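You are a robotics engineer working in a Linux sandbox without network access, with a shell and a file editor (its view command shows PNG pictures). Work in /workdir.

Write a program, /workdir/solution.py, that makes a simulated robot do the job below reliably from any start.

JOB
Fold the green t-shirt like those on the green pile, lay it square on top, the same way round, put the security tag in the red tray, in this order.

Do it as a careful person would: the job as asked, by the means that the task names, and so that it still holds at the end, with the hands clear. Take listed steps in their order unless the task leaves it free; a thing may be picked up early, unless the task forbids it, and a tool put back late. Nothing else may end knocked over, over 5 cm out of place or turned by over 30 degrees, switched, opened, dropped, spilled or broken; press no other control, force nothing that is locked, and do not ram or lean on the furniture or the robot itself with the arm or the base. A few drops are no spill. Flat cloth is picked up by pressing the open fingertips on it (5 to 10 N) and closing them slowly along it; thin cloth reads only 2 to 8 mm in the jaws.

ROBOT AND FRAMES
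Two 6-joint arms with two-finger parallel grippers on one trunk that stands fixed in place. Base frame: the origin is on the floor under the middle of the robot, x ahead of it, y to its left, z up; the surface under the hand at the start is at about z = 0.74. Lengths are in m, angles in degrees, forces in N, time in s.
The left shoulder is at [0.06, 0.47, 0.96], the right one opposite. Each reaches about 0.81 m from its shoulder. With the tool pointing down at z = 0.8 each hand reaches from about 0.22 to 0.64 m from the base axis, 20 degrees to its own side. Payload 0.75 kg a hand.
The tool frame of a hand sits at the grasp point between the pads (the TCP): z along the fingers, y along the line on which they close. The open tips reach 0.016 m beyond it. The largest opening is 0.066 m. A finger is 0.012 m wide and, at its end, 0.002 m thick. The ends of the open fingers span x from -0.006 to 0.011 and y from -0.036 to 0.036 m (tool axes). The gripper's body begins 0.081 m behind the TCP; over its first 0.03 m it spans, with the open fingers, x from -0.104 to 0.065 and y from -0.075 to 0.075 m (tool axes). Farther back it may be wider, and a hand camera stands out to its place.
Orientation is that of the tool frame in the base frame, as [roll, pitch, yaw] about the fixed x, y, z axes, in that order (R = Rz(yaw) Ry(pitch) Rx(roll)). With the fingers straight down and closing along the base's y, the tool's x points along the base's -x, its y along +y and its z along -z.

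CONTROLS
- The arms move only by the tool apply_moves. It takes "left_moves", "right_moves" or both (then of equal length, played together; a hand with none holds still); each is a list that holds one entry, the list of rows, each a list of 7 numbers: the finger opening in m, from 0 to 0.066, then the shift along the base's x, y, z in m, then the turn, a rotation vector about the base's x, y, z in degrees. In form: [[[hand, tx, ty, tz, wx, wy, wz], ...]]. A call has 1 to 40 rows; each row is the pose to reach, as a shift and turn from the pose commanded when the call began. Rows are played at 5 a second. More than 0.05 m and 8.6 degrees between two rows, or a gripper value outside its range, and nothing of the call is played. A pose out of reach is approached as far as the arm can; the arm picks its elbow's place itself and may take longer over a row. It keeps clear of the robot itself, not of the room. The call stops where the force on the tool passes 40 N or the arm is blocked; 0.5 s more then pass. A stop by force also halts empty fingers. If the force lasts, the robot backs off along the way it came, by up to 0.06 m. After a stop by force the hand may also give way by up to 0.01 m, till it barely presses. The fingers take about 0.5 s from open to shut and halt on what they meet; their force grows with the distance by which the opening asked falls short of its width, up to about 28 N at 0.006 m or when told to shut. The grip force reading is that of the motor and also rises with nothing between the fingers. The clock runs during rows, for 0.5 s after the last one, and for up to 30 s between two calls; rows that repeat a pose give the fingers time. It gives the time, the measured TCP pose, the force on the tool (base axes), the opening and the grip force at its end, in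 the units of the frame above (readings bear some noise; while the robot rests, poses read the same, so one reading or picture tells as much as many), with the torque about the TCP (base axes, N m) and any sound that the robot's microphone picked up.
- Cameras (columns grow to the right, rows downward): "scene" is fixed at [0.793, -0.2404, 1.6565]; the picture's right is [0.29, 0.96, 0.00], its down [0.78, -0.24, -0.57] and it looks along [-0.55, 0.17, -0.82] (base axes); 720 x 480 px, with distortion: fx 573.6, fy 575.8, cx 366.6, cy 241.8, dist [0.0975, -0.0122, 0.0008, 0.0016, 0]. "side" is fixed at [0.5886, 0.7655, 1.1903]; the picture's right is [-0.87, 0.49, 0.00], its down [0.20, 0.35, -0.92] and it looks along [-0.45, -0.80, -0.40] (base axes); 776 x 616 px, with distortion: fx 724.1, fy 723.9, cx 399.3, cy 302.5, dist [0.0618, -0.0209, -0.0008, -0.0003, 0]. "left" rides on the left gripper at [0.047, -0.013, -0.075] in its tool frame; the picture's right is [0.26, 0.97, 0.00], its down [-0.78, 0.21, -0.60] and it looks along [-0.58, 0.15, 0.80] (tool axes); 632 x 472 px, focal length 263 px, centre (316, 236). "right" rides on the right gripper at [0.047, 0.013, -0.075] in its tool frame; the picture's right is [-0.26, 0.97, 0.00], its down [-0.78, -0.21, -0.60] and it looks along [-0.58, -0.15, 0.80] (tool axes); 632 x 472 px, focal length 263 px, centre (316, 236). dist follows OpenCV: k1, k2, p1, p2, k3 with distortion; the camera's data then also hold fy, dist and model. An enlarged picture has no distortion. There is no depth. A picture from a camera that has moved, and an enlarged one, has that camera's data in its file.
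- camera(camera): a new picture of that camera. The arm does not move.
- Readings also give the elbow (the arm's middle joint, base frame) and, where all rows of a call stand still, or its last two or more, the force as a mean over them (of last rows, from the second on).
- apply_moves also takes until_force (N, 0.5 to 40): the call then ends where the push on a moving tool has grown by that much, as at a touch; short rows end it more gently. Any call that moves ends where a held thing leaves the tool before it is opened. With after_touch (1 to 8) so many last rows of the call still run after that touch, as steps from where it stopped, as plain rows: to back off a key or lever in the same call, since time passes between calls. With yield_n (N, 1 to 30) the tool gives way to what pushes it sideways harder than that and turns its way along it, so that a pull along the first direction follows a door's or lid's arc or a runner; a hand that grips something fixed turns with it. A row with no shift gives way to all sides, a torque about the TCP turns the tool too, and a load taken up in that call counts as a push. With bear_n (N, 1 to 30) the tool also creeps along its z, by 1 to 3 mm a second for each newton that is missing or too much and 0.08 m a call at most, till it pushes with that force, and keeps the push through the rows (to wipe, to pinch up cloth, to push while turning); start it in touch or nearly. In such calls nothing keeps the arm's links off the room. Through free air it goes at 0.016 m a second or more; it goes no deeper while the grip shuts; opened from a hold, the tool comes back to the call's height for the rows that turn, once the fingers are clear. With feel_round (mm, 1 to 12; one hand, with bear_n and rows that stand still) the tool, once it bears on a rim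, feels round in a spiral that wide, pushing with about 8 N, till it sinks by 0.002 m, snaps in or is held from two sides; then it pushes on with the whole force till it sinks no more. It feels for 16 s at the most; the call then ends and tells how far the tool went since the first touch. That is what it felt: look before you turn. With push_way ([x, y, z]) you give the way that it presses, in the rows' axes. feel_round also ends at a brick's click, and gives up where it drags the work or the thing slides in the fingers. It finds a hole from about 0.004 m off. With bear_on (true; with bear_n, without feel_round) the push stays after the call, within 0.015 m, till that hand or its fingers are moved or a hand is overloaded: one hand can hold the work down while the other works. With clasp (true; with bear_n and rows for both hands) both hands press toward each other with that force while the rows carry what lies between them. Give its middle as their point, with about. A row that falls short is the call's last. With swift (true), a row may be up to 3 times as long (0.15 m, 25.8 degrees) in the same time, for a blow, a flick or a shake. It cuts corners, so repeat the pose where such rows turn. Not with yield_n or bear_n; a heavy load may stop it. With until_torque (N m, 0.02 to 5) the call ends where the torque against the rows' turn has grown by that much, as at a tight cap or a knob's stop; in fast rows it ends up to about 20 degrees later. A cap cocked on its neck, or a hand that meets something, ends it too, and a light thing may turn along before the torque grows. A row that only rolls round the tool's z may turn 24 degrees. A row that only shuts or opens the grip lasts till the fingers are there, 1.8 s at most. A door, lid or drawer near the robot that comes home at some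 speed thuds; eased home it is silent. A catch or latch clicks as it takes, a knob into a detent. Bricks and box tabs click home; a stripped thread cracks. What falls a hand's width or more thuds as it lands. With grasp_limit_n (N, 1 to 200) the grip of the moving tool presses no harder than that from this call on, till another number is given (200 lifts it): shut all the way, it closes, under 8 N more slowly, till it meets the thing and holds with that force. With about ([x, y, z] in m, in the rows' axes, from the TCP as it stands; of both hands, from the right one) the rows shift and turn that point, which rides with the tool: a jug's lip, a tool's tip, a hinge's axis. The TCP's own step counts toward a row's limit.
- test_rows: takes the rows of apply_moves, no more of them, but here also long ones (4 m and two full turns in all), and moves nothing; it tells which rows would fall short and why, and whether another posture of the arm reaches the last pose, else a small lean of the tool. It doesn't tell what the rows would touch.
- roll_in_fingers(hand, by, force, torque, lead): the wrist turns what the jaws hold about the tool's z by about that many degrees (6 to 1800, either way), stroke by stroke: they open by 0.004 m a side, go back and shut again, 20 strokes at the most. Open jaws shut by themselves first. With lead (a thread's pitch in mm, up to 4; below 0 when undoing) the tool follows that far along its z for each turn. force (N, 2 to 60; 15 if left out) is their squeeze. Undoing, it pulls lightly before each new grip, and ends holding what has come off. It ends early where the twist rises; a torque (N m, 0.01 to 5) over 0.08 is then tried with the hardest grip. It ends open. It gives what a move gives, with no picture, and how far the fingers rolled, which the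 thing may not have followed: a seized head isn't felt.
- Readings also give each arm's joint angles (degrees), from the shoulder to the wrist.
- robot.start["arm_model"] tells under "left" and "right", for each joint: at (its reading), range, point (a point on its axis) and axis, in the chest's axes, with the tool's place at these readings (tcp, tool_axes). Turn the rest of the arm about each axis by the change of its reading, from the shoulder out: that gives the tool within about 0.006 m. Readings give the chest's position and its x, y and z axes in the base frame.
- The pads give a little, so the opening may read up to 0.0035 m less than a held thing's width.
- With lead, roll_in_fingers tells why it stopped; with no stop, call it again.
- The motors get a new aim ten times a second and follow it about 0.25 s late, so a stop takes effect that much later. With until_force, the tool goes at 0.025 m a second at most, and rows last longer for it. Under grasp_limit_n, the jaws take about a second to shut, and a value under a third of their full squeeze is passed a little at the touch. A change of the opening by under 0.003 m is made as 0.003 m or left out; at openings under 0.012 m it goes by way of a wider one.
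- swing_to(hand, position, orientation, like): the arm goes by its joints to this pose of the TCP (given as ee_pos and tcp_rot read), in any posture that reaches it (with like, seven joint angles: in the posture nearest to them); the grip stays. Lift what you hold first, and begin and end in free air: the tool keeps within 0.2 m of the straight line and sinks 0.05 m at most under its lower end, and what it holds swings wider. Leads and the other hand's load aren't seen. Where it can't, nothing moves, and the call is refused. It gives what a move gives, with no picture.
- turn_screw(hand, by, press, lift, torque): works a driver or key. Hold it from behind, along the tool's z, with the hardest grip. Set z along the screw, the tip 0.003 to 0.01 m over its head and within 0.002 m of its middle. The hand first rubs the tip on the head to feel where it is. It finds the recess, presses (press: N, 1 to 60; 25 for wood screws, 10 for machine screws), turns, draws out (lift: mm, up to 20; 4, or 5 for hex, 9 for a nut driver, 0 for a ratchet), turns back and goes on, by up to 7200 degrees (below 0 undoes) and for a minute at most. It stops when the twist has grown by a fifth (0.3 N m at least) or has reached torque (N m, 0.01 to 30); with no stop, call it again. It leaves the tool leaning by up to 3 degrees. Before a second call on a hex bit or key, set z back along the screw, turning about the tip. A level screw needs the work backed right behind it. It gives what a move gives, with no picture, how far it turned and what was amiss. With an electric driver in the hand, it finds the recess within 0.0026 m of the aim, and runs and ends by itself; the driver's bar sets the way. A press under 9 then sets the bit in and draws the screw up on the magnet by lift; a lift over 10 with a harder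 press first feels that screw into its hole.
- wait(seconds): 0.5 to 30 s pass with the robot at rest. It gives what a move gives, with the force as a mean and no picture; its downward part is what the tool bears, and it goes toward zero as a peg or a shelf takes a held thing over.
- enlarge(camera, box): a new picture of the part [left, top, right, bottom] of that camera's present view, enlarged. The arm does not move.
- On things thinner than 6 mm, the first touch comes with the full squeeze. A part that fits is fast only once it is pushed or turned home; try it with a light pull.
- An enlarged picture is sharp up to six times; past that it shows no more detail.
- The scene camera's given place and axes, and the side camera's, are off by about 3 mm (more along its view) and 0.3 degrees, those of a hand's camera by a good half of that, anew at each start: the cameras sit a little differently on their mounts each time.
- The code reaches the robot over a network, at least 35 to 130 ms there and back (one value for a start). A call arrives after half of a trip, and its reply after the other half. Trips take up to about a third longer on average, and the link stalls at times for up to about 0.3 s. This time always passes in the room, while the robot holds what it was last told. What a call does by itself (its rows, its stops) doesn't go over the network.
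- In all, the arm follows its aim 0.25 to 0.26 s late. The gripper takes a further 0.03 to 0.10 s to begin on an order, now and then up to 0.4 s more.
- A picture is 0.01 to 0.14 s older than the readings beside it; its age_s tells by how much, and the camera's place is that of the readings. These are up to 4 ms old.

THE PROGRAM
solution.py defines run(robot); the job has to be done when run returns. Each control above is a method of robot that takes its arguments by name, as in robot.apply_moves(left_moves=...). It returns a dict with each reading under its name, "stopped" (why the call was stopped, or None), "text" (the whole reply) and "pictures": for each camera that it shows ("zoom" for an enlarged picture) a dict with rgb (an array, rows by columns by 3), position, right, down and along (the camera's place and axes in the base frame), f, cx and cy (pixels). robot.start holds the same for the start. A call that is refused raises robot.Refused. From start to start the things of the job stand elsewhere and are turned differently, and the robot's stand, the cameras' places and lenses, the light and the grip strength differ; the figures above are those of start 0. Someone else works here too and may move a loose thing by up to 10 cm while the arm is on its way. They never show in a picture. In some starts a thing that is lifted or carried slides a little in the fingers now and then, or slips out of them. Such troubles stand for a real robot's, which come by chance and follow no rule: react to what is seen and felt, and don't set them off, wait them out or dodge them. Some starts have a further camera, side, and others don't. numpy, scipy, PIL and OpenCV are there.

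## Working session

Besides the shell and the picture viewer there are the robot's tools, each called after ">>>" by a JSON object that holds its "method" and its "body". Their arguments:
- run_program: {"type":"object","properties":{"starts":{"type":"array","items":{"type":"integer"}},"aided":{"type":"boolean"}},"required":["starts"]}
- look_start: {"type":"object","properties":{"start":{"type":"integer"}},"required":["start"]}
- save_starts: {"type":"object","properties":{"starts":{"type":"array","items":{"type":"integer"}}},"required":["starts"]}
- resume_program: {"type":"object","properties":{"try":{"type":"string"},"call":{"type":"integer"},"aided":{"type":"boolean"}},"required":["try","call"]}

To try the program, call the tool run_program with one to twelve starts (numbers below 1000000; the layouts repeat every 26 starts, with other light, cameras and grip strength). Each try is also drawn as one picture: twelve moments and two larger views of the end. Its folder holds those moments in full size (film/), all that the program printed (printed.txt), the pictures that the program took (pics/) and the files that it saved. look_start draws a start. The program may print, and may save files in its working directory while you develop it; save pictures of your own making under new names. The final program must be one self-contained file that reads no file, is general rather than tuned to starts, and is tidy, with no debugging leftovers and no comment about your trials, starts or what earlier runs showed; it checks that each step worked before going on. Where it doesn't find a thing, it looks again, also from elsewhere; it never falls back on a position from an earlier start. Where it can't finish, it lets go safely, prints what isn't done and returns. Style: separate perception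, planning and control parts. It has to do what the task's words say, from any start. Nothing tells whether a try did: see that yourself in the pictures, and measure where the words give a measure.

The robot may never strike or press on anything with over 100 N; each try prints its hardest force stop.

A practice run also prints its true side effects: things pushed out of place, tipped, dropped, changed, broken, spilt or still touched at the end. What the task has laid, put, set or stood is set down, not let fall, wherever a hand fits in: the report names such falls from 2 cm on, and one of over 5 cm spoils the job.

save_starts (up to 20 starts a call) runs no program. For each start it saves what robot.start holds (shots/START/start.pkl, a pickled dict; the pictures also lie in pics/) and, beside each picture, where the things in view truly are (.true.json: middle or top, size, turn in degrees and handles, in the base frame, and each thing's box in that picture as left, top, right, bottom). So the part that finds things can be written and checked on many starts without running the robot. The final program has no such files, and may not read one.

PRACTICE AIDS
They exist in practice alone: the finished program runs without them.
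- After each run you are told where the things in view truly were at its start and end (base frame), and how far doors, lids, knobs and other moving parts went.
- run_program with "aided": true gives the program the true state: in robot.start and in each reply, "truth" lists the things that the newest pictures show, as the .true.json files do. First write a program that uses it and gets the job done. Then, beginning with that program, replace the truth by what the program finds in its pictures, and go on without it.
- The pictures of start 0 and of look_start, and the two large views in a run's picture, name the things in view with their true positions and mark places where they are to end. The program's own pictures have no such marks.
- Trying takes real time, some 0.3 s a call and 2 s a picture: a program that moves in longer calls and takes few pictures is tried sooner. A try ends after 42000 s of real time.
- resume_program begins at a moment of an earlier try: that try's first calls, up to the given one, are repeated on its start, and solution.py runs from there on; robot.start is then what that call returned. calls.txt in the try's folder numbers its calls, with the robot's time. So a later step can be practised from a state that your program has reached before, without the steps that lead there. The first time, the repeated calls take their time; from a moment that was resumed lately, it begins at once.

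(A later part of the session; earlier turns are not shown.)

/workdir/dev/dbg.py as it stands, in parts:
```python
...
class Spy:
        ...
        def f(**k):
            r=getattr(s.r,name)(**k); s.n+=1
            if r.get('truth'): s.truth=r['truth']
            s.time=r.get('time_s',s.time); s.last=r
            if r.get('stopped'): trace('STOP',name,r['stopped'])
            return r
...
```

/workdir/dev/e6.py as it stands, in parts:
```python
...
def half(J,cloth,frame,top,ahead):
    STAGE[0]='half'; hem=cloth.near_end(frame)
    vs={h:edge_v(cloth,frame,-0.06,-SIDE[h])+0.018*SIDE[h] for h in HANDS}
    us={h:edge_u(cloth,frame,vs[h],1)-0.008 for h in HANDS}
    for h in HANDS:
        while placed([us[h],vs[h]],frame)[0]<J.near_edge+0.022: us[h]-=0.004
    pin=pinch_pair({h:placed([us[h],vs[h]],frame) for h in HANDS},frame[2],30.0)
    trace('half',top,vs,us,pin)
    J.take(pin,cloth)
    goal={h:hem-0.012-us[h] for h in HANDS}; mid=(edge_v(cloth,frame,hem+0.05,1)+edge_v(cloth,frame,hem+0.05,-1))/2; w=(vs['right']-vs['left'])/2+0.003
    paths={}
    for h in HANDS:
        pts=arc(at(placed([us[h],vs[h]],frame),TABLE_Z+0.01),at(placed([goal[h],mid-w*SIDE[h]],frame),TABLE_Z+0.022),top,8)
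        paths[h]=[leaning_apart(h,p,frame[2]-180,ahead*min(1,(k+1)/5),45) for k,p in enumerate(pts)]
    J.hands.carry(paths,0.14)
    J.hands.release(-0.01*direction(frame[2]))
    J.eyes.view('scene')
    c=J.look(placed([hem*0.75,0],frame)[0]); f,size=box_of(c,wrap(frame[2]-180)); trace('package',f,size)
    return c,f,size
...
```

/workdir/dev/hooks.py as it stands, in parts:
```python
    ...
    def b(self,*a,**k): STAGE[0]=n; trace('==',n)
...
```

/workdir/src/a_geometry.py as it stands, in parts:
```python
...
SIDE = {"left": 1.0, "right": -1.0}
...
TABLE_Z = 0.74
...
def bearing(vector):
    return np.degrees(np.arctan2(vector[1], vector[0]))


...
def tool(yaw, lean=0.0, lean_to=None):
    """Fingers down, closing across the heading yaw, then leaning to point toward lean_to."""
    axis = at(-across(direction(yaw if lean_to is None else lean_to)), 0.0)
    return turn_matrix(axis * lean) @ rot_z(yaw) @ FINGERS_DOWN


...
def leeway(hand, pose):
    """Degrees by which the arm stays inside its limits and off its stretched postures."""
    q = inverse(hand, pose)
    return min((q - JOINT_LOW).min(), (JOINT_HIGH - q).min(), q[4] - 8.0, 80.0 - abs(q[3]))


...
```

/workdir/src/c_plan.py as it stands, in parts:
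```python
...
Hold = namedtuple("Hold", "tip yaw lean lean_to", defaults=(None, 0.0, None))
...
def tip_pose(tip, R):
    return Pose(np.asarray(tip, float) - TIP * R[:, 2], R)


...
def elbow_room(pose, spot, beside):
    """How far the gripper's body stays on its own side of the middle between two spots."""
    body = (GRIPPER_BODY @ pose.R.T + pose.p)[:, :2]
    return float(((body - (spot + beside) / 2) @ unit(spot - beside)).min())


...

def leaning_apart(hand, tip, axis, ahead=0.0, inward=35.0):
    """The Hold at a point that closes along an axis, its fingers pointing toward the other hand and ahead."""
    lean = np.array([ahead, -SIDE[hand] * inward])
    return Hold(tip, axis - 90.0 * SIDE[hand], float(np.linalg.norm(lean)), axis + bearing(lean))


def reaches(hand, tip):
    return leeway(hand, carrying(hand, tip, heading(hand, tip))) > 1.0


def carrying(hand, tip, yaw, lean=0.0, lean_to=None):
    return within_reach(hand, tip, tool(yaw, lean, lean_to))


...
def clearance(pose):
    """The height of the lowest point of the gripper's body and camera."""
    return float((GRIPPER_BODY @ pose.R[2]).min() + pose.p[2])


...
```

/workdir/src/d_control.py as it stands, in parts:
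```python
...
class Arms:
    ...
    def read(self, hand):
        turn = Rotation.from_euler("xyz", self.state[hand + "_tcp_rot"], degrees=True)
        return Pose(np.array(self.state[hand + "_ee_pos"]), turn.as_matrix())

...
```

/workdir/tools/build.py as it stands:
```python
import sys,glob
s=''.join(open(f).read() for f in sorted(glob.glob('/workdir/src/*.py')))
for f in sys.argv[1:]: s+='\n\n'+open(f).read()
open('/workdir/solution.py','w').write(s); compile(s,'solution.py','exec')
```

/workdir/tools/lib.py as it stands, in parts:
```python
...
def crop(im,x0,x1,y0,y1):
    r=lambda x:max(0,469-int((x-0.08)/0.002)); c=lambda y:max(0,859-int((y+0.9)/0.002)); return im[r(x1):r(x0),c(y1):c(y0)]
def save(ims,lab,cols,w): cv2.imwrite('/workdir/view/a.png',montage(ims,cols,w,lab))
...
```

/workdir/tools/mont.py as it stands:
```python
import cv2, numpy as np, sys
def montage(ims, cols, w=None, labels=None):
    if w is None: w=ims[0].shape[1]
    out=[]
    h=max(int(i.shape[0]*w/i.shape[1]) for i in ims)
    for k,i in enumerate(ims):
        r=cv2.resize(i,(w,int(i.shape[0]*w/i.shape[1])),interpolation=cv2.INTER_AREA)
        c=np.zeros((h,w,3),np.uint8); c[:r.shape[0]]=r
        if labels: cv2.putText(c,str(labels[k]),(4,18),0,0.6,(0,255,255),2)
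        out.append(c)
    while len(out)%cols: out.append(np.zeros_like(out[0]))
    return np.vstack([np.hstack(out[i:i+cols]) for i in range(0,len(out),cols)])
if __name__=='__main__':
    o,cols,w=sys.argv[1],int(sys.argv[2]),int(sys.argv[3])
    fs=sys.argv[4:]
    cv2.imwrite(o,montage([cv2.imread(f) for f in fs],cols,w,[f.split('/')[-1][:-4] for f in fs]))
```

```bash
cd /workdir && python3 - <<'E'
exec(open('/workdir/tools/lib.py').read())
for x in (0.62,0.65,0.67,0.69):
  for z in (0.765,0.82):
    tip=np.array([x,0.078,z]); best=[]
    for lean in range(20,71,5):
        for lt in range(-90,-10,10):
            for yaw in (-90,-60,-40):
                p=tip_pose(tip,tool(yaw,lean,lt))
                if leeway('left',p)>2 and clearance(p)>TABLE_Z+0.004: best.append((round(elbow_room(p,tip[:2],tip[:2]*[1,-1]),3),lean,lt,yaw,round(clearance(p),3)))
    print(x,z,sorted(best)[-2:],sorted([b for b in best if b[3]==-90])[-1:])
E
```

```text
0.62 0.765 [(0.071, 55, -70, -60, 0.747), (0.078, 55, -70, -90, 0.745)] [(0.078, 55, -70, -90, 0.745)]
0.62 0.82 [(0.111, 65, -80, -90, 0.784), (0.113, 65, -80, -40, 0.772)] [(0.111, 65, -80, -90, 0.784)]
0.65 0.765 [(0.058, 55, -60, -60, 0.751), (0.068, 55, -60, -40, 0.745)] [(0.055, 50, -60, -90, 0.754)]
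0.65 0.82 [(0.087, 60, -70, -90, 0.791), (0.093, 60, -70, -40, 0.787)] [(0.087, 60, -70, -90, 0.791)]
0.67 0.765 [(0.042, 50, -50, -40, 0.756), (0.052, 55, -50, -40, 0.747)] [(0.04, 50, -50, -90, 0.752)]
0.67 0.82 [(0.07, 60, -60, -90, 0.787), (0.08, 60, -60, -40, 0.791)] [(0.07, 60, -60, -90, 0.787)]
0.69 0.765 [] []
0.69 0.82 [(0.052, 55, -50, -40, 0.802), (0.062, 60, -50, -40, 0.793)] [(0.05, 60, -50, -90, 0.784)]
```

```bash
cd /workdir && python3 - <<'E'
p='src/c_plan.py'; s=open(p).read()
a=s.index('def leaning_apart'); b=s.index('def reaches')
s=s[:a]+'''def leaning_apart(hand, tip, axis, ahead=0.0):
    """The Hold at a point that closes along an axis, its fingers pointing toward the other hand and ahead."""
    for inward in (35.0, 28.0, 21.0, 14.0):
        lean = np.array([ahead, -SIDE[hand] * inward])
        hold = Hold(tip, axis - 90.0 * SIDE[hand], float(np.linalg.norm(lean)), axis + bearing(lean))
        if leeway(hand, carrying(hand, *hold)) > 1.0:
            break
    return hold


'''+s[b:]
open(p,'w').write(s)
E
sed -i 's/ahead\*min(1,(k+1)\/5),45)/ahead*min(1,(k+1)\/5))/' dev/e6.py
python3 tools/build.py dev/dbg.py dev/hooks.py dev/e6.py && for s in 0 18; do python3 tools/mock.py $s 2>&1 | tail -12 | cut -c1-200; done; grep -v "own\|seen" /tmp/mock/trace.txt | cut -c1-170 | tail -42
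```

```text
ok 167.20000000000005
ok 173.2
[23 14s 6r] cal 0.37822530894725515 edges 0.23000000417232513 0.5440001487731934 place [  0.25   0.01 180.  ] pile [ 0.382 -0.453  7.7  ] tray [  0.449   0.273 141.879] t
[23 14s 6r] variant 18 (0, 0.12, 0, 0.05)
[28 22s 9r] == line
[30 25s 9r] pinch left [0.449 0.11  0.74 ] -43 5
[32 28s 9r] pinched l[0.449 0.11  0.743] w4.0/28 Fz0.3 r[ 0.33 -0.4   1.06] w66.0/0 Fz-0.1 
[33 35s 9r] carried l[ 0.4   -0.16   0.755] w4.0/28 Fz0.3 r[ 0.33 -0.4   1.06] w66.0/0 Fz-0.1 
[40 42s 10r] == stretch
[40 42s 10r] ends {'right': array([ 0.42 , -0.164]), 'left': array([0.42 , 0.276])} B [0.422 0.043] 0
[43 44s 10r] pinch right [ 0.42  -0.152  0.74 ] 41 5 left [0.42  0.264 0.74 ] -30 5
[45 48s 10r] pinched l[0.42  0.264 0.743] w4.0/28 Fz0.3 r[ 0.42  -0.152  0.743] w4.0/28 Fz-0.1 
[46 53s 10r] carried l[0.27  0.232 0.76 ] w4.0/28 Fz0.3 r[ 0.27  -0.212  0.76 ] w4.0/28 Fz-0.1 
[53 59s 11r] == flat
[56 61s 12r] pinch left [0.558 0.146 0.74 ] -90 5 right [ 0.562 -0.124  0.74 ] 90 10
[58 64s 12r] pinched l[0.558 0.146 0.743] w4.0/28 Fz0.3 r[ 0.562 -0.124  0.743] w4.0/28 Fz-0.1 
[59 71s 12r] carried l[0.68  0.15  0.752] w4.0/28 Fz0.3 r[ 0.68  -0.13   0.752] w4.0/28 Fz-0.1 
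[66 77s 13r] fit [  0.25    0.009 180.229] share 0.996 hem -0.43
[66 77s 13r] == side
[68 80s 13r] pinch right [ 0.359 -0.219  0.74 ] 0 5
[70 84s 13r] pinched l[0.33 0.4  1.06] w66.0/0 Fz0.3 r[ 0.359 -0.219  0.743] w4.0/28 Fz-0.1 
[71 87s 13r] carried l[0.33 0.4  1.06] w66.0/0 Fz0.3 r[0.358 0.049 0.756] w4.0/28 Fz-0.1 
[78 94s 14r] fit [  0.248   0.009 180.148] share 0.801 hem -0.432
[80 97s 15r] pinch right [ 0.646 -0.114  0.74 ] 20 30
[82 101s 15r] pinched l[0.33 0.4  1.06] w66.0/0 Fz0.3 r[ 0.646 -0.114  0.743] w4.0/28 Fz-0.1 
[83 103s 15r] carried l[0.33 0.4  1.06] w66.0/0 Fz0.3 r[ 0.646 -0.03   0.756] w4.0/28 Fz-0.1 
[90 109s 16r] fit [  0.249   0.009 180.236] share 0.775 hem -0.432
[92 113s 16r] pinch left [0.36  0.237 0.74 ] 0 5
[94 116s 16r] pinched l[0.36  0.237 0.743] w4.0/28 Fz0.3 r[ 0.33 -0.4   1.06] w66.0/0 Fz-0.1 
[95 120s 16r] carried l[ 0.361 -0.029  0.756] w4.0/28 Fz0.3 r[ 0.33 -0.4   1.06] w66.0/0 Fz-0.1 
[102 126s 17r] fit [  0.247   0.01  180.139] share 0.555 hem -0.434
[102 126s 17r] half 0.12 {'left': np.float64(-0.07599999999999991), 'right': np.float64(0.07599999999999991)} {'left': np.float64(-0.030000000000000575), 'right': np.floa
[105 129s 17r] pinch left [0.277 0.086 0.74 ] -90 30 right [ 0.277 -0.066  0.74 ] 90 30
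[107 132s 17r] pinched l[0.277 0.086 0.743] w4.0/28 Fz0.3 r[ 0.277 -0.066  0.743] w4.0/28 Fz-0.1 
[108 137s 17r] carried l[0.663 0.09  0.762] w4.0/28 Fz0.3 r[ 0.663 -0.068  0.762] w4.0/28 Fz-0.1 
[116 143s 18r] package [0.567 0.01  0.139] [0.222 0.192]
[118 146s 18r] pinch right [ 0.567 -0.076  0.74 ] 0 20
[120 150s 18r] pinched l[0.33 0.4  1.06] w66.0/0 Fz0.3 r[ 0.567 -0.076  0.743] w4.0/28 Fz-0.1 
[121 155s 18r] carried l[0.33 0.4  1.06] w66.0/0 Fz0.3 r[ 0.362 -0.304  0.754] w4.0/28 Fz-0.1 
[126 166s 19r] carried l[0.33 0.4  1.06] w66.0/0 Fz0.3 r[ 0.399 -0.581  0.818] w4.0/28 Fz-0.1 
[131 173s 19r] onpile l[0.33 0.4  1.06] w66.0/0 Fz0.3 r[ 0.312 -0.393  1.08 ] w66.0/0 Fz-0.1 
```

>>> {"method": "run_program", "body": {"starts": [0,2,7,10,14,18,19,21,24,25,3,22], "aided": true}}

```text
start 0: the program ran to its end; ended at 191 s after 114 calls; force stops 0; side effects: none; picture: runs/010_start0/film.png
truly, at the start (base frame, m): green t-shirt middle [0.485, 0.009, 0.768], its own corners (two of the hem, then the upper outer ends) [[0.538, -0.048, 0.742], [0.448, -0.013, 0.741], [0.547, 0.069, 0.741], [0.531, 0.026, 0.777]], the middle of its top edge [0.521, 0.035, 0.769], 22% lying open; security tag middle [0.309, -0.448, 0.751], turned 12.0 degrees; red tray top [0.339, 0.314, 0.744], turned 105.0 degrees; red tray middle [0.339, 0.314, 0.755], turned -75.0 degrees; folded green t-shirt middle [0.516, -0.397, 0.792], turned -78.0 degrees
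truly, at the end (base frame, m): green t-shirt middle [0.611, 0.085, 0.755], its own corners (two of the hem, then the upper outer ends) [[0.661, 0.272, 0.744], [0.717, -0.037, 0.749], [0.653, 0.044, 0.748], [0.671, 0.093, 0.764]], the middle of its top edge [0.499, 0.087, 0.743], 32% lying open; security tag middle [0.309, -0.448, 0.751], turned 12.0 degrees; red tray top [0.585, 0.38, 0.744], turned 90.0 degrees; folded green t-shirt middle [0.516, -0.397, 0.792], turned -78.0 degrees; folded green t-shirt middle [0.523, -0.399, 0.771], turned -77.0 degrees; folded green t-shirt middle [0.527, -0.391, 0.75], turned -79.0 degrees; red tray middle [0.585, 0.38, 0.755], turned -90.0 degrees
    J.take(pin,cloth)
    ~~~~~~^^^^^^^^^^^
  File "solution.py", line 1089, in take
    self.hands.hover(pinches, opening)
    ~~~~~~~~~~~~~~~~^^^^^^^^^^^^^^^^^^
  File "solution.py", line 994, in hover
    for pinch in pinches:
                 ^^^^^^^
TypeError: 'NoneType' object is not iterable

start 2: the program ran to its end; ended at 85 s after 53 calls; force stops 0; side effects: none; picture: runs/010_start2/film.png
truly, at the start (base frame, m): green t-shirt middle [0.466, -0.165, 0.768], its own corners (two of the hem, then the upper outer ends) [[0.532, -0.205, 0.742], [0.437, -0.196, 0.741], [0.51, -0.089, 0.741], [0.506, -0.135, 0.776]], the middle of its top edge [0.494, -0.13, 0.769], 22% lying open; security tag middle [0.322, -0.432, 0.751], turned 81.0 degrees; red tray top [0.49, 0.141, 0.744], turned 120.0 degrees; red tray middle [0.49, 0.141, 0.755], turned -60.0 degrees; folded green t-shirt middle [0.567, -0.529, 0.792], turned -106.0 degrees; folded green t-shirt middle [0.567, -0.541, 0.771], turned -105.0 degrees; folded green t-shirt middle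 [0.574, -0.535, 0.75], turned -107.0 degrees
truly, at the end (base frame, m): green t-shirt middle [0.367, -0.061, 0.748], its own corners (two of the hem, then the upper outer ends) [[0.58, 0.05, 0.742], [0.48, -0.113, 0.742], [0.289, -0.207, 0.761], [0.265, 0.152, 0.742]], the middle of its top edge [0.384, -0.049, 0.742], 59% lying open; security tag middle [0.322, -0.432, 0.751], turned 81.0 degrees; red tray top [0.625, 0.323, 0.744], turned 90.0 degrees; red tray middle [0.625, 0.323, 0.755], turned -90.0 degrees; folded green t-shirt middle [0.567, -0.529, 0.792], turned -106.0 degrees
Not done: the shirt did not spread

start 7: the program ran to its end; ended at 250 s after 145 calls; force stops 0; side effects: none; picture: runs/010_start7/film.png
truly, at the start (base frame, m): green t-shirt middle [0.425, -0.086, 0.768], its own corners (two of the hem, then the upper outer ends) [[0.463, -0.154, 0.742], [0.385, -0.098, 0.741], [0.501, -0.042, 0.741], [0.475, -0.08, 0.776]], the middle of its top edge [0.467, -0.069, 0.769], 22% lying open; security tag middle [0.281, -0.292, 0.751], turned 52.0 degrees; red tray top [0.403, 0.283, 0.744], turned 98.0 degrees; red tray middle [0.403, 0.283, 0.755], turned -82.0 degrees; folded green t-shirt middle [0.5, -0.465, 0.792], turned -74.0 degrees; folded green t-shirt middle [0.506, -0.469, 0.771], turned -73.0 degrees; folded green t-shirt middle [0.51, -0.46, 0.75], turned -75.0 degrees
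truly, at the end (base frame, m): green t-shirt middle [0.49, -0.521, 0.78], its own corners (two of the hem, then the upper outer ends) [[0.515, -0.37, 0.751], [0.564, -0.555, 0.787], [0.493, -0.502, 0.759], [0.456, -0.469, 0.749]], the middle of its top edge [0.584, -0.501, 0.802], 26% lying open; security tag middle [0.281, -0.292, 0.751], turned 52.0 degrees; folded green t-shirt middle [0.55, -0.603, 0.771], turned -69.0 degrees; red tray middle [0.587, 0.379, 0.755], turned -90.0 degrees; folded green t-shirt middle [0.553, -0.593, 0.75], turned -72.0 degrees; folded green t-shirt middle [0.574, -0.657, 0.792], turned -64.0 degrees

start 10: the program ran to its end; ended at 228 s after 138 calls; force stops 0; side effects: none; picture: runs/010_start10/film.png
truly, at the start (base frame, m): green t-shirt middle [0.393, 0.035, 0.768], its own corners (two of the hem, then the upper outer ends) [[0.451, -0.017, 0.742], [0.359, 0.01, 0.741], [0.45, 0.101, 0.741], [0.438, 0.057, 0.777]], the middle of its top edge [0.427, 0.064, 0.769], 22% lying open; security tag middle [0.298, -0.203, 0.751], turned 24.0 degrees; red tray top [0.419, 0.318, 0.744], turned 60.0 degrees; red tray middle [0.419, 0.318, 0.755], turned -120.0 degrees; folded green t-shirt middle [0.503, -0.312, 0.792], turned -69.0 degrees; folded green t-shirt middle [0.509, -0.319, 0.771], turned -68.0 degrees; folded green t-shirt middle [0.513, -0.31, 0.75], turned -71.0 degrees
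truly, at the end (base frame, m): green t-shirt middle [0.578, 0.188, 0.756], its own corners (two of the hem, then the upper outer ends) [[0.686, 0.316, 0.742], [0.654, 0.075, 0.742], [0.576, 0.07, 0.741], [0.601, 0.249, 0.762]], the middle of its top edge [0.479, 0.159, 0.757], 31% lying open; security tag middle [0.298, -0.203, 0.751], turned 24.0 degrees; red tray top [0.593, 0.455, 0.744], turned 89.0 degrees; folded green t-shirt middle [0.503, -0.312, 0.792], turned -69.0 degrees; folded green t-shirt middle [0.509, -0.319, 0.771], turned -68.0 degrees; folded green t-shirt middle [0.513, -0.31, 0.75], turned -71.0 degrees; red tray middle [0.593, 0.455, 0.755], turned -91.0 degrees
    J.take(pin,cloth)
    ~~~~~~^^^^^^^^^^^
  File "solution.py", line 1089, in take
    self.hands.hover(pinches, opening)
    ~~~~~~~~~~~~~~~~^^^^^^^^^^^^^^^^^^
  File "solution.py", line 994, in hover
    for pinch in pinches:
                 ^^^^^^^
TypeError: 'NoneType' object is not iterable

start 14: the program ran to its end; ended at 121 s after 78 calls; force stops 0; side effects: none; picture: runs/010_start14/film.png
truly, at the start (base frame, m): green t-shirt middle [0.418, -0.068, 0.768], its own corners (two of the hem, then the upper outer ends) [[0.484, -0.108, 0.742], [0.389, -0.098, 0.741], [0.462, 0.008, 0.741], [0.458, -0.038, 0.776]], the middle of its top edge [0.446, -0.033, 0.769], 22% lying open; security tag middle [0.351, -0.372, 0.751], turned -168.0 degrees; red tray top [0.377, 0.199, 0.744], turned 127.0 degrees; red tray middle [0.377, 0.199, 0.755], turned -53.0 degrees; folded green t-shirt middle [0.541, -0.498, 0.792], turned -79.0 degrees; folded green t-shirt middle [0.547, -0.499, 0.771], turned -78.0 degrees; folded green t-shirt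 middle [0.552, -0.492, 0.75], turned -80.0 degrees
truly, at the end (base frame, m): green t-shirt middle [0.596, 0.086, 0.749], its own corners (two of the hem, then the upper outer ends) [[0.48, 0.322, 0.745], [0.484, 0.05, 0.742], [0.704, -0.011, 0.749], [0.65, 0.253, 0.743]], the middle of its top edge [0.706, 0.005, 0.742], 45% lying open; security tag middle [0.351, -0.372, 0.751], turned -168.0 degrees; red tray top [0.583, 0.381, 0.744], turned 90.0 degrees; red tray middle [0.583, 0.381, 0.755], turned -90.0 degrees
Not done: a side of the shirt is out of reach

start 18: the program ran to its end; ended at 82 s after 53 calls; force stops 0; side effects: none; picture: runs/010_start18/film.png
truly, at the start (base frame, m): green t-shirt middle [0.373, 0.032, 0.768], its own corners (two of the hem, then the upper outer ends) [[0.418, -0.032, 0.742], [0.334, 0.016, 0.741], [0.444, 0.083, 0.741], [0.422, 0.043, 0.777]], the middle of its top edge [0.413, 0.053, 0.769], 22% lying open; security tag middle [0.314, -0.277, 0.751], turned 151.0 degrees; red tray top [0.454, 0.27, 0.744], turned 51.0 degrees; red tray middle [0.454, 0.27, 0.755], turned -129.0 degrees; folded green t-shirt middle [0.395, -0.454, 0.792], turned -84.0 degrees; folded green t-shirt middle [0.401, -0.455, 0.771], turned -83.0 degrees; folded green t-shirt middle [0.406, -0.45, 0.75], turned -85.0 degrees
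truly, at the end (base frame, m): green t-shirt middle [0.353, 0.003, 0.746], its own corners (two of the hem, then the upper outer ends) [[0.55, 0.136, 0.747], [0.462, -0.105, 0.741], [0.3, -0.16, 0.768], [0.295, 0.242, 0.748]], the middle of its top edge [0.391, 0.016, 0.743], 61% lying open; security tag middle [0.314, -0.277, 0.751], turned 151.0 degrees; red tray top [0.587, 0.38, 0.744], turned 88.0 degrees; red tray middle [0.587, 0.38, 0.755], turned -92.0 degrees; folded green t-shirt middle [0.395, -0.454, 0.792], turned -84.0 degrees; folded green t-shirt middle [0.401, -0.455, 0.771], turned -83.0 degrees
Not done: the shirt did not spread

start 19: the program ran to its end; ended at 185 s after 107 calls; force stops 0; side effects: gt tee is still touched; picture: runs/010_start19/film.png
truly, at the start (base frame, m): green t-shirt middle [0.457, -0.089, 0.768], its own corners (two of the hem, then the upper outer ends) [[0.514, -0.142, 0.742], [0.422, -0.113, 0.741], [0.516, -0.025, 0.741], [0.503, -0.069, 0.776]], the middle of its top edge [0.492, -0.061, 0.769], 22% lying open; security tag middle [0.284, -0.275, 0.751], turned -111.0 degrees; red tray top [0.374, 0.262, 0.744], turned 120.0 degrees; red tray middle [0.374, 0.262, 0.755], turned -60.0 degrees
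truly, at the end (base frame, m): green t-shirt middle [0.464, -0.003, 0.748], its own corners (two of the hem, then the upper outer ends) [[0.693, 0.078, 0.753], [0.681, -0.083, 0.745], [0.359, -0.007, 0.749], [0.336, 0.0, 0.755]], the middle of its top edge [0.27, -0.017, 0.743], 61% lying open; security tag middle [0.284, -0.275, 0.751], turned -111.0 degrees; red tray top [0.583, 0.381, 0.744], turned 90.0 degrees; folded green t-shirt middle [0.58, -0.379, 0.792], turned -108.0 degrees; folded green t-shirt middle [0.58, -0.389, 0.771], turned -107.0 degrees; folded green t-shirt middle [0.587, -0.383, 0.75], turned -110.0 degrees; red tray middle [0.583, 0.381, 0.755], turned -90.0 degrees
Not done: the left hand holds no cloth

start 21: the program ran to its end; ended at 82 s after 53 calls; force stops 0; side effects: none; picture: runs/010_start21/film.png
truly, at the start (base frame, m): green t-shirt middle [0.495, 0.029, 0.768], its own corners (two of the hem, then the upper outer ends) [[0.561, -0.012, 0.742], [0.465, -0.001, 0.741], [0.541, 0.103, 0.741], [0.536, 0.058, 0.777]], the middle of its top edge [0.524, 0.063, 0.769], 22% lying open; security tag middle [0.343, -0.251, 0.751], turned -153.0 degrees; red tray top [0.335, 0.282, 0.744], turned 106.0 degrees; red tray middle [0.335, 0.282, 0.755], turned -74.0 degrees; folded green t-shirt middle [0.557, -0.39, 0.792], turned -115.0 degrees
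truly, at the end (base frame, m): green t-shirt middle [0.318, 0.029, 0.749], its own corners (two of the hem, then the upper outer ends) [[0.36, 0.284, 0.742], [0.33, 0.046, 0.745], [0.305, -0.119, 0.745], [0.437, 0.164, 0.741]], the middle of its top edge [0.369, -0.086, 0.742], 42% lying open; security tag middle [0.343, -0.251, 0.751], turned -153.0 degrees; red tray top [0.592, 0.442, 0.744], turned 90.0 degrees; folded green t-shirt middle [0.557, -0.39, 0.792], turned -115.0 degrees; red tray middle [0.592, 0.442, 0.755], turned -90.0 degrees; folded green t-shirt middle [0.555, -0.394, 0.771], turned -114.0 degrees
Not done: the shirt did not spread

start 24: the program ran to its end; ended at 86 s after 53 calls; force stops 0; side effects: none; picture: runs/010_start24/film.png
truly, at the start (base frame, m): green t-shirt middle [0.452, 0.067, 0.768], its own corners (two of the hem, then the upper outer ends) [[0.49, -0.001, 0.742], [0.412, 0.055, 0.741], [0.528, 0.11, 0.741], [0.502, 0.073, 0.777]], the middle of its top edge [0.494, 0.083, 0.769], 22% lying open; security tag middle [0.257, -0.436, 0.751], turned -49.0 degrees; red tray top [0.371, 0.301, 0.744], turned 87.0 degrees; folded green t-shirt middle [0.452, -0.36, 0.792], turned -61.0 degrees; folded green t-shirt middle [0.458, -0.369, 0.771], turned -60.0 degrees; folded green t-shirt middle [0.46, -0.361, 0.75], turned -63.0 degrees; red tray middle [0.371, 0.301, 0.755], turned -93.0 degrees
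truly, at the end (base frame, m): green t-shirt middle [0.335, -0.041, 0.751], its own corners (two of the hem, then the upper outer ends) [[0.443, 0.109, 0.742], [0.376, -0.076, 0.741], [0.347, -0.166, 0.741], [0.381, 0.184, 0.741]], the middle of its top edge [0.236, -0.028, 0.742], 42% lying open; security tag middle [0.257, -0.436, 0.751], turned -49.0 degrees; red tray top [0.58, 0.384, 0.744], turned 90.0 degrees; folded green t-shirt middle [0.452, -0.36, 0.792], turned -61.0 degrees; folded green t-shirt middle [0.458, -0.369, 0.771], turned -60.0 degrees; folded green t-shirt middle [0.46, -0.361, 0.75], turned -63.0 degrees; red tray middle [0.58, 0.384, 0.755], turned -90.0 degrees
Not done: the shirt did not spread

start 25: the program ran to its end; ended at 173 s after 105 calls; force stops 1, the hardest at 48 N; side effects: none; picture: runs/010_start25/film.png
truly, at the start (base frame, m): green t-shirt middle [0.445, 0.061, 0.768], its own corners (two of the hem, then the upper outer ends) [[0.504, 0.011, 0.742], [0.411, 0.036, 0.741], [0.5, 0.129, 0.741], [0.489, 0.084, 0.776]], the middle of its top edge [0.478, 0.091, 0.769], 22% lying open; security tag middle [0.318, -0.341, 0.751], turned 46.0 degrees; red tray top [0.385, 0.256, 0.744], turned 126.0 degrees; red tray middle [0.385, 0.256, 0.755], turned -54.0 degrees; folded green t-shirt middle [0.524, -0.429, 0.792], turned -118.0 degrees; folded green t-shirt middle [0.522, -0.432, 0.771], turned -116.0 degrees; folded green t-shirt middle [0.529, -0.429, 0.75], turned -119.0 degrees
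truly, at the end (base frame, m): green t-shirt middle [0.593, 0.096, 0.752], its own corners (two of the hem, then the upper outer ends) [[0.684, 0.224, 0.744], [0.647, 0.038, 0.747], [0.619, 0.028, 0.741], [0.57, 0.312, 0.751]], the middle of its top edge [0.49, 0.074, 0.743], 39% lying open; security tag middle [0.318, -0.341, 0.751], turned 46.0 degrees; red tray top [0.583, 0.382, 0.744], turned 91.0 degrees; red tray middle [0.583, 0.382, 0.755], turned -89.0 degrees; folded blue t-shirt middle [0.786, 0.436, 0.75], turned -89.0 degrees; folded blue t-shirt middle [0.79, 0.435, 0.812], turned -90.0 degrees; folded blue t-shirt middle [0.793, 0.439, 0.791], turned -89.0 degrees; folded blue t-shirt middle [0.787, 0.441, 0.771], turned -90.0 degrees; folded green t-shirt middle [0.524, -0.429, 0.792], turned -118.0 degrees; folded green t-shirt middle [0.522, -0.432, 0.771], turned -116.0 degrees; folded green t-shirt middle [0.529, -0.429, 0.75], turned -119.0 degrees
Not done: stopped in row 4 (left hand): the force on the tool passed its limit at 48 N (the readings are from after the stop); the commanded pose is now the measured one

start 3: the program ran to its end; ended at 58 s after 42 calls; force stops 0; side effects: gt pile was pushed out of place; picture: runs/010_start3/film.png
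truly, at the start (base frame, m): green t-shirt middle [0.411, -0.118, 0.768], its own corners (two of the hem, then the upper outer ends) [[0.479, -0.155, 0.742], [0.383, -0.15, 0.741], [0.453, -0.041, 0.741], [0.45, -0.087, 0.776]], the middle of its top edge [0.438, -0.082, 0.769], 22% lying open; security tag middle [0.325, -0.407, 0.751], turned 148.0 degrees; red tray top [0.354, 0.108, 0.744], turned 69.0 degrees; red tray middle [0.354, 0.108, 0.755], turned -111.0 degrees; folded green t-shirt middle [0.504, -0.589, 0.792], turned -76.0 degrees
truly, at the end (base frame, m): green t-shirt middle [0.411, -0.118, 0.768], its own corners (two of the hem, then the upper outer ends) [[0.479, -0.155, 0.742], [0.383, -0.15, 0.741], [0.453, -0.041, 0.741], [0.45, -0.087, 0.776]], the middle of its top edge [0.438, -0.082, 0.769], 22% lying open; security tag middle [0.299, -0.377, 0.751], turned 178.0 degrees; red tray top [0.354, 0.108, 0.744], turned 69.0 degrees; folded green t-shirt middle [0.44, -0.422, 0.792], turned -72.0 degrees; folded green t-shirt middle [0.446, -0.427, 0.771], turned -71.0 degrees; folded green t-shirt middle [0.452, -0.423, 0.75], turned -73.0 degrees; red tray middle [0.354, 0.108, 0.755], turned -111.0 degrees

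start 22: the program ran to its end; ended at 57 s after 42 calls; force stops 0; side effects: gt pile was pushed out of place; picture: runs/010_start22/film.png
truly, at the start (base frame, m): green t-shirt middle [0.429, -0.072, 0.768], its own corners (two of the hem, then the upper outer ends) [[0.497, -0.11, 0.742], [0.401, -0.103, 0.741], [0.471, 0.005, 0.741], [0.469, -0.041, 0.776]], the middle of its top edge [0.456, -0.036, 0.769], 22% lying open; security tag middle [0.399, -0.483, 0.751], turned 101.0 degrees; red tray top [0.499, 0.248, 0.744], turned 73.0 degrees; folded green t-shirt middle [0.583, -0.388, 0.792], turned -95.0 degrees; folded green t-shirt middle [0.586, -0.398, 0.771], turned -94.0 degrees; folded green t-shirt middle [0.592, -0.395, 0.75], turned -97.0 degrees; red tray middle [0.499, 0.248, 0.755], turned -107.0 degrees
truly, at the end (base frame, m): green t-shirt middle [0.426, -0.06, 0.768], its own corners (two of the hem, then the upper outer ends) [[0.495, -0.099, 0.742], [0.401, -0.099, 0.741], [0.468, 0.012, 0.741], [0.463, -0.027, 0.778]], the middle of its top edge [0.452, -0.028, 0.77], 20% lying open; security tag middle [0.399, -0.483, 0.751], turned 101.0 degrees; red tray top [0.499, 0.248, 0.744], turned 73.0 degrees; folded green t-shirt middle [0.556, -0.218, 0.792], turned -91.0 degrees; folded green t-shirt middle [0.56, -0.224, 0.771], turned -90.0 degrees; folded green t-shirt middle [0.566, -0.225, 0.75], turned -92.0 degrees; red tray middle [0.499, 0.248, 0.755], turned -107.0 degrees
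```

```bash
cd /workdir; grep -h "\] [012] \[\|pressdrag\|pushed\|found" runs/010_start3/trace.txt runs/010_start22/trace.txt | cut -c1-220; python3 tools/seq.py 010_start0,010_start2,010_start7,010_start10,010_start14,010_start18,010_start19,010_start21,010_start24,010_start25 172 line,stretch,flat,side,half,onpile
```

```text
[27 28s 51r] 0 [(array([ 0.504, -0.589,  0.792]), -76.0), (array([ 0.51 , -0.592,  0.771]), -74.0), (array([ 0.514, -0.583,  0.75 ]), -77.0)]
[27 28s 53r] found [ 0.509 -0.59  14.645]
[31 36s 61r] pressdrag l[0.334 0.399 1.063] w66.0/0 Fz2.9 r[ 0.481 -0.541  0.798] w66.0/0 Fz8.7 
[35 42s 68r] 1 [(array([ 0.48 , -0.542,  0.792]), -76.0), (array([ 0.486, -0.545,  0.771]), -75.0), (array([ 0.49 , -0.536,  0.75 ]), -77.0)]
[35 42s 69r] found [ 0.485 -0.546 16.679]
[37 51s 79r] pushed l[0.334 0.399 1.063] w66.0/0 Fz2.0 r[ 0.47  -0.519  0.745] w66.0/0 Fz-3.7 
[42 58s 85r] 2 [(array([ 0.44 , -0.422,  0.792]), -72.0), (array([ 0.446, -0.427,  0.771]), -71.0), (array([ 0.452, -0.423,  0.75 ]), -73.0)]
[42 58s 85r] found [ 0.445 -0.427 19.716]
[27 29s 57r] 0 [(array([ 0.583, -0.388,  0.792]), -95.0), (array([ 0.586, -0.398,  0.771]), -94.0), (array([ 0.592, -0.395,  0.75 ]), -97.0)]
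[27 29s 58r] found [ 0.565 -0.395 -4.192]
[31 36s 67r] pressdrag l[0.335 0.403 1.063] w66.0/0 Fz2.6 r[ 0.541 -0.35   0.797] w65.6/0 Fz8.8 
[35 41s 74r] 1 [(array([ 0.557, -0.34 ,  0.792]), -95.0), (array([ 0.561, -0.351,  0.771]), -94.0), (array([ 0.566, -0.347,  0.75 ]), -97.0)]
[35 41s 75r] found [ 0.539 -0.349 -2.632]
[37 50s 98r] pushed l[0.335 0.403 1.063] w66.0/0 Fz2.5 r[ 0.536 -0.32   0.752] w66.0/0 Fz4.3 
[42 56s 115r] 2 [(array([ 0.556, -0.218,  0.792]), -91.0), (array([ 0.56 , -0.224,  0.771]), -90.0), (array([ 0.566, -0.225,  0.75 ]), -92.0)]
[42 56s 115r] found [ 0.548 -0.203 86.244]
```

View /workdir/view/a.png

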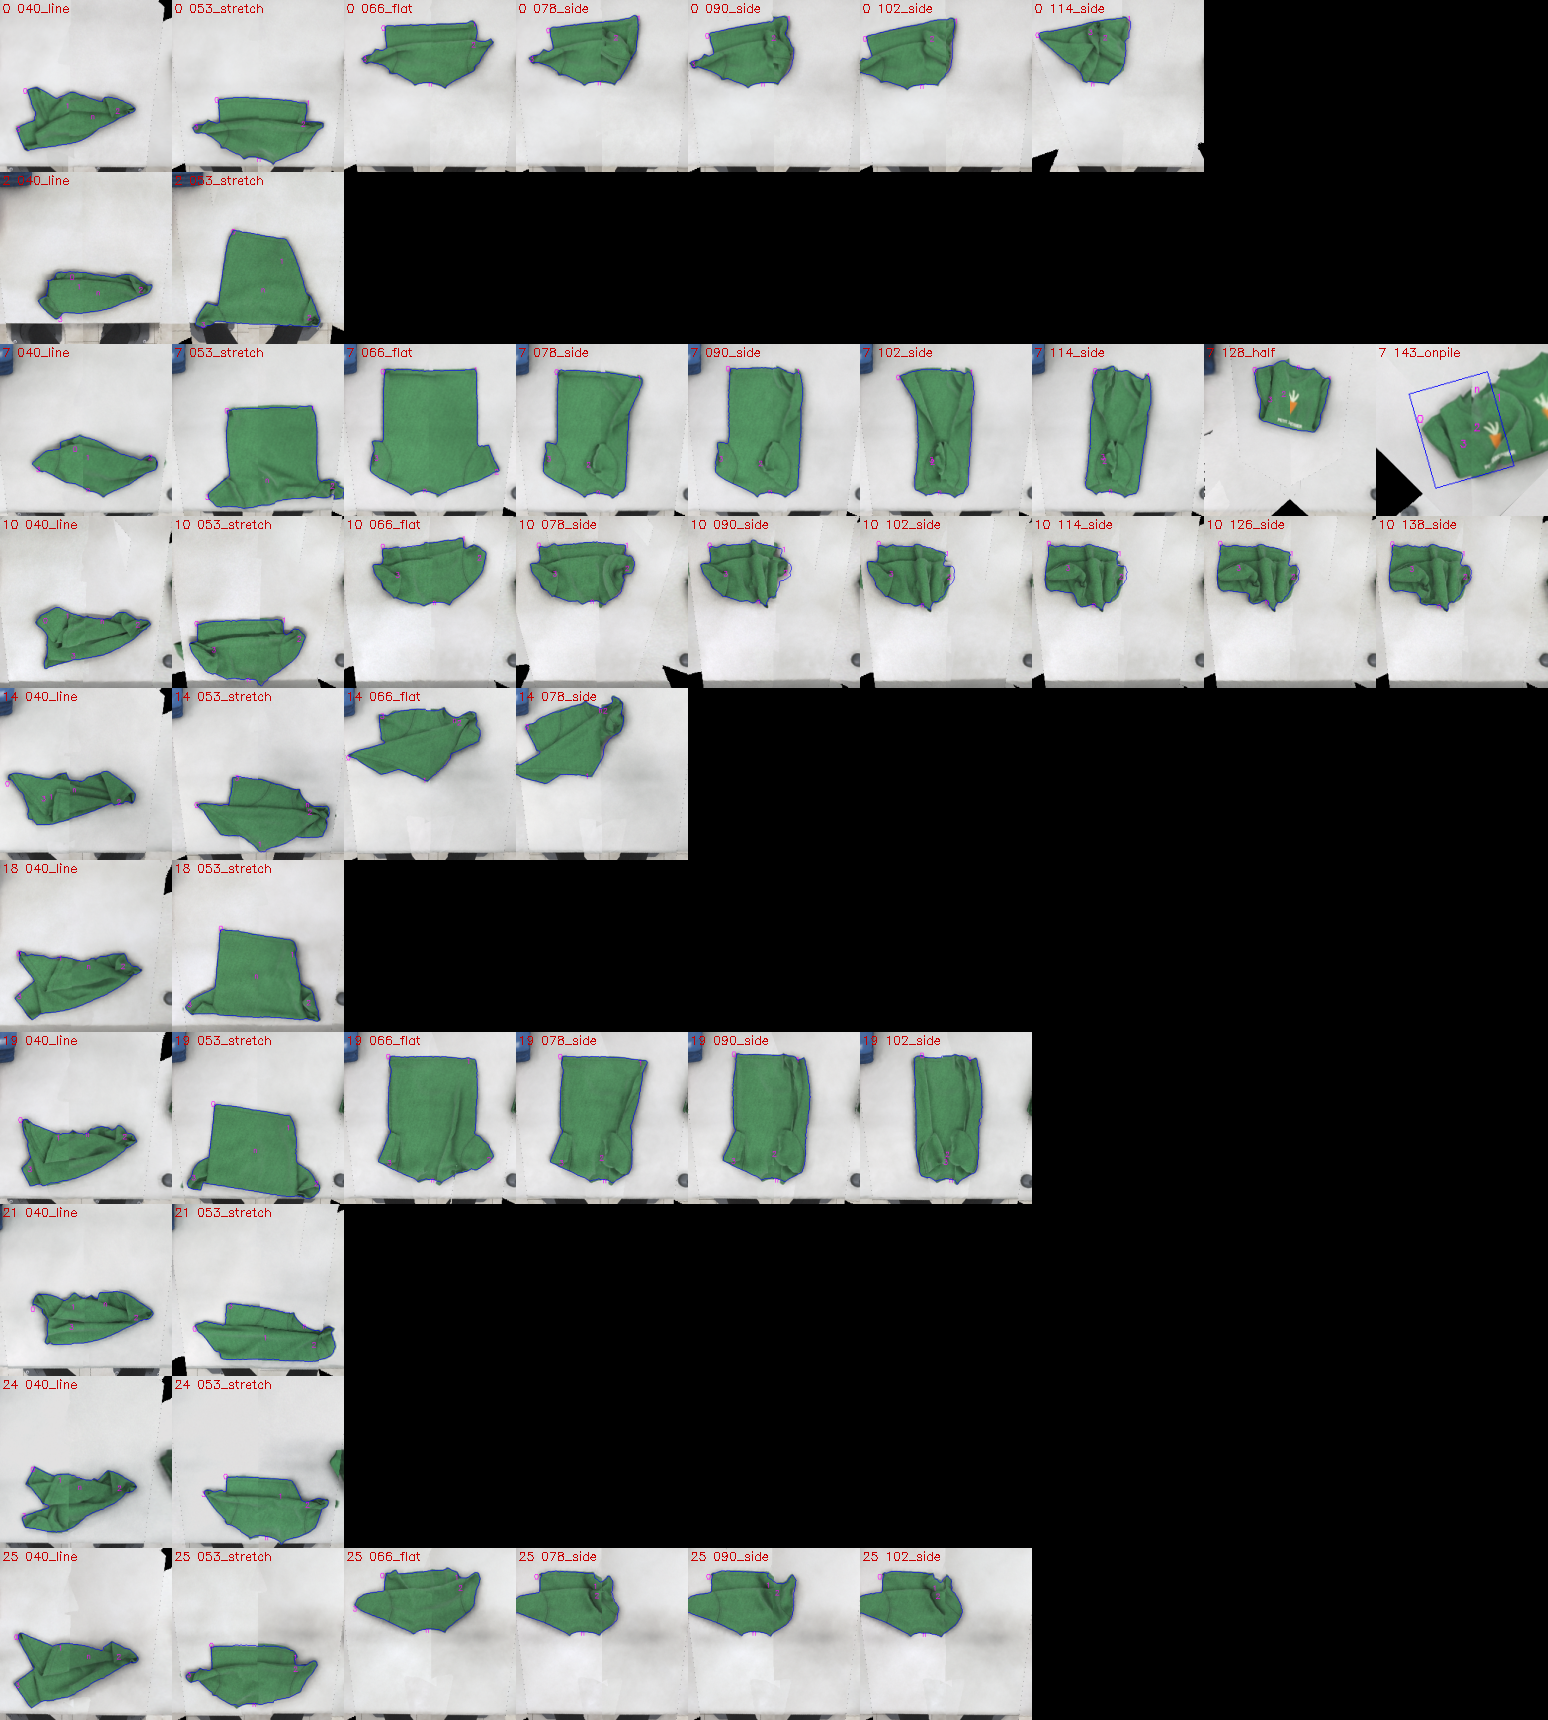

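```bash
cd /workdir && grep -v "seen" runs/010_start7/trace.txt | tail -16 | cut -c1-260; grep -v "own\|seen" runs/010_start19/trace.txt | tail -4 | cut -c1-300;  grep -v "own\|seen" runs/010_start25/trace.txt | tail -3 | cut -c1-300; python3 - <<'E'
exec(open('/workdir/tools/lib.py').read())
d='/workdir/runs/010_start7/'
ims=[crop(cv2.imread(glob.glob(d+p)[-1]),*b) for p,b in (('m114*.png',(0.22,0.74,-0.26,0.26)),('m128*.png',(0.42,0.74,-0.16,0.16)),('*dragpile.png',(0.25,0.75,-0.6,-0.1)),('*onpile.png',(0.28,0.74,-0.76,-0.3)))]
fs=[f for f in sorted(glob.glob(d+'pics/*.png')) if 'scene' in f or 'side' in f][-4:]
ims+=[cv2.imread(f) for f in fs]
save(ims,['']*4+[f[-14:] for f in fs],4,450)
E
```

```text
[117 186s 820r] pinch left [0.296 0.093 0.74 ] -96 30 right [ 0.283 -0.048  0.74 ] 84 30
[119 199s 906r] pinched l[0.299 0.092 0.751] w1.8/27 Fz8.9 r[ 0.284 -0.049  0.751] w2.1/10 Fz10.2 
      own [0.676, 0.115, 0.751] [0.668, -0.109, 0.759] [0.373, 0.049, 0.754] [0.386, 0.058, 0.765] neck [0.272, 0.026, 0.744] open 0.56 top 0.781
[120 205s 941r] carried l[0.676 0.058 0.774] w1.8/27 Fz10.9 r[ 0.667 -0.091  0.761] w1.8/10 Fz5.2 
      own [0.695, 0.12, 0.751] [0.675, -0.123, 0.753] [0.614, 0.022, 0.754] [0.594, 0.067, 0.75] neck [0.664, -0.018, 0.77] open 0.3 top 0.781
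      own [0.695, 0.12, 0.751] [0.664, -0.135, 0.75] [0.612, 0.022, 0.754] [0.594, 0.067, 0.75] neck [0.704, -0.028, 0.743] open 0.32 top 0.779
[128 211s 965r] package [ 0.605 -0.001 -6.102] [0.224 0.25 ]
[130 216s 967r] pinch right [ 0.594 -0.11   0.74 ] -6 25
[132 225s 1034r] pinched l[0.33  0.4   1.068] w66.0/0 Fz3.6 r[ 0.595 -0.101  0.754] w7.2/12 Fz7.6 
      own [0.692, 0.119, 0.751] [0.655, -0.145, 0.748] [0.613, 0.016, 0.753] [0.593, 0.061, 0.75] neck [0.706, -0.033, 0.742] open 0.32 top 0.779
[133 230s 1081r] carried l[0.33  0.4   1.068] w66.0/0 Fz2.0 r[ 0.447 -0.321  0.749] w6.9/12 Fz9.0 
      own [0.467, -0.082, 0.751] [0.522, -0.339, 0.749] [0.428, -0.206, 0.752] [0.393, -0.17, 0.75] neck [0.53, -0.226, 0.746] open 0.32 top 0.778
[138 242s 1217r] carried l[0.33  0.399 1.067] w66.0/0 Fz1.6 r[ 0.53  -0.609  0.815] w6.9/11 Fz6.0 
      own [0.515, -0.37, 0.751] [0.563, -0.555, 0.789] [0.494, -0.502, 0.763] [0.456, -0.469, 0.749] neck [0.584, -0.508, 0.807] open 0.26 top 0.839
[143 249s 1240r] onpile l[0.33  0.4   1.067] w66.0/0 Fz3.8 r[ 0.417 -0.411  1.085] w66.0/0 Fz-5.6 
      own [0.515, -0.37, 0.751] [0.564, -0.555, 0.787] [0.493, -0.502, 0.759] [0.456, -0.469, 0.749] neck [0.584, -0.501, 0.802] open 0.26 top 0.838
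[95 165s 749r] carried l[0.352 0.021 0.754] w3.6/22 Fz6.4 r[ 0.332 -0.398  1.069] w65.7/0 Fz3.1 
[102 178s 810r] fit [  0.272  -0.001 182.24 ] share 0.617 hem -0.426
[102 178s 810r] half 0.08 {'left': np.float64(-0.06999999999999991), 'right': np.float64(0.08999999999999993)} {'left': np.float64(-0.03200000000000058), 'right': np.float64(-0.03600000000000058)} [Pinch(hand='left', spot=array([0.301, 0.07 , 0.74 ]), yaw=np.float64(-87.75967593984379), lean=np.floa
[105 181s 812r] pinch left [0.301 0.07  0.74 ] -88 30 right [ 0.311 -0.089  0.74 ] 92 30
[102 167s 842r] fit [  0.479   0.068 180.359] share 0.38 hem -0.216
[104 172s 845r] pinch left [0.581 0.311 0.74 ] 0 5
[105 173s 848r] STOP apply_moves stopped in row 4 (left hand): the force on the tool passed its limit at 48 N (the readings are from after the stop); the commanded pose is now the measured one
```

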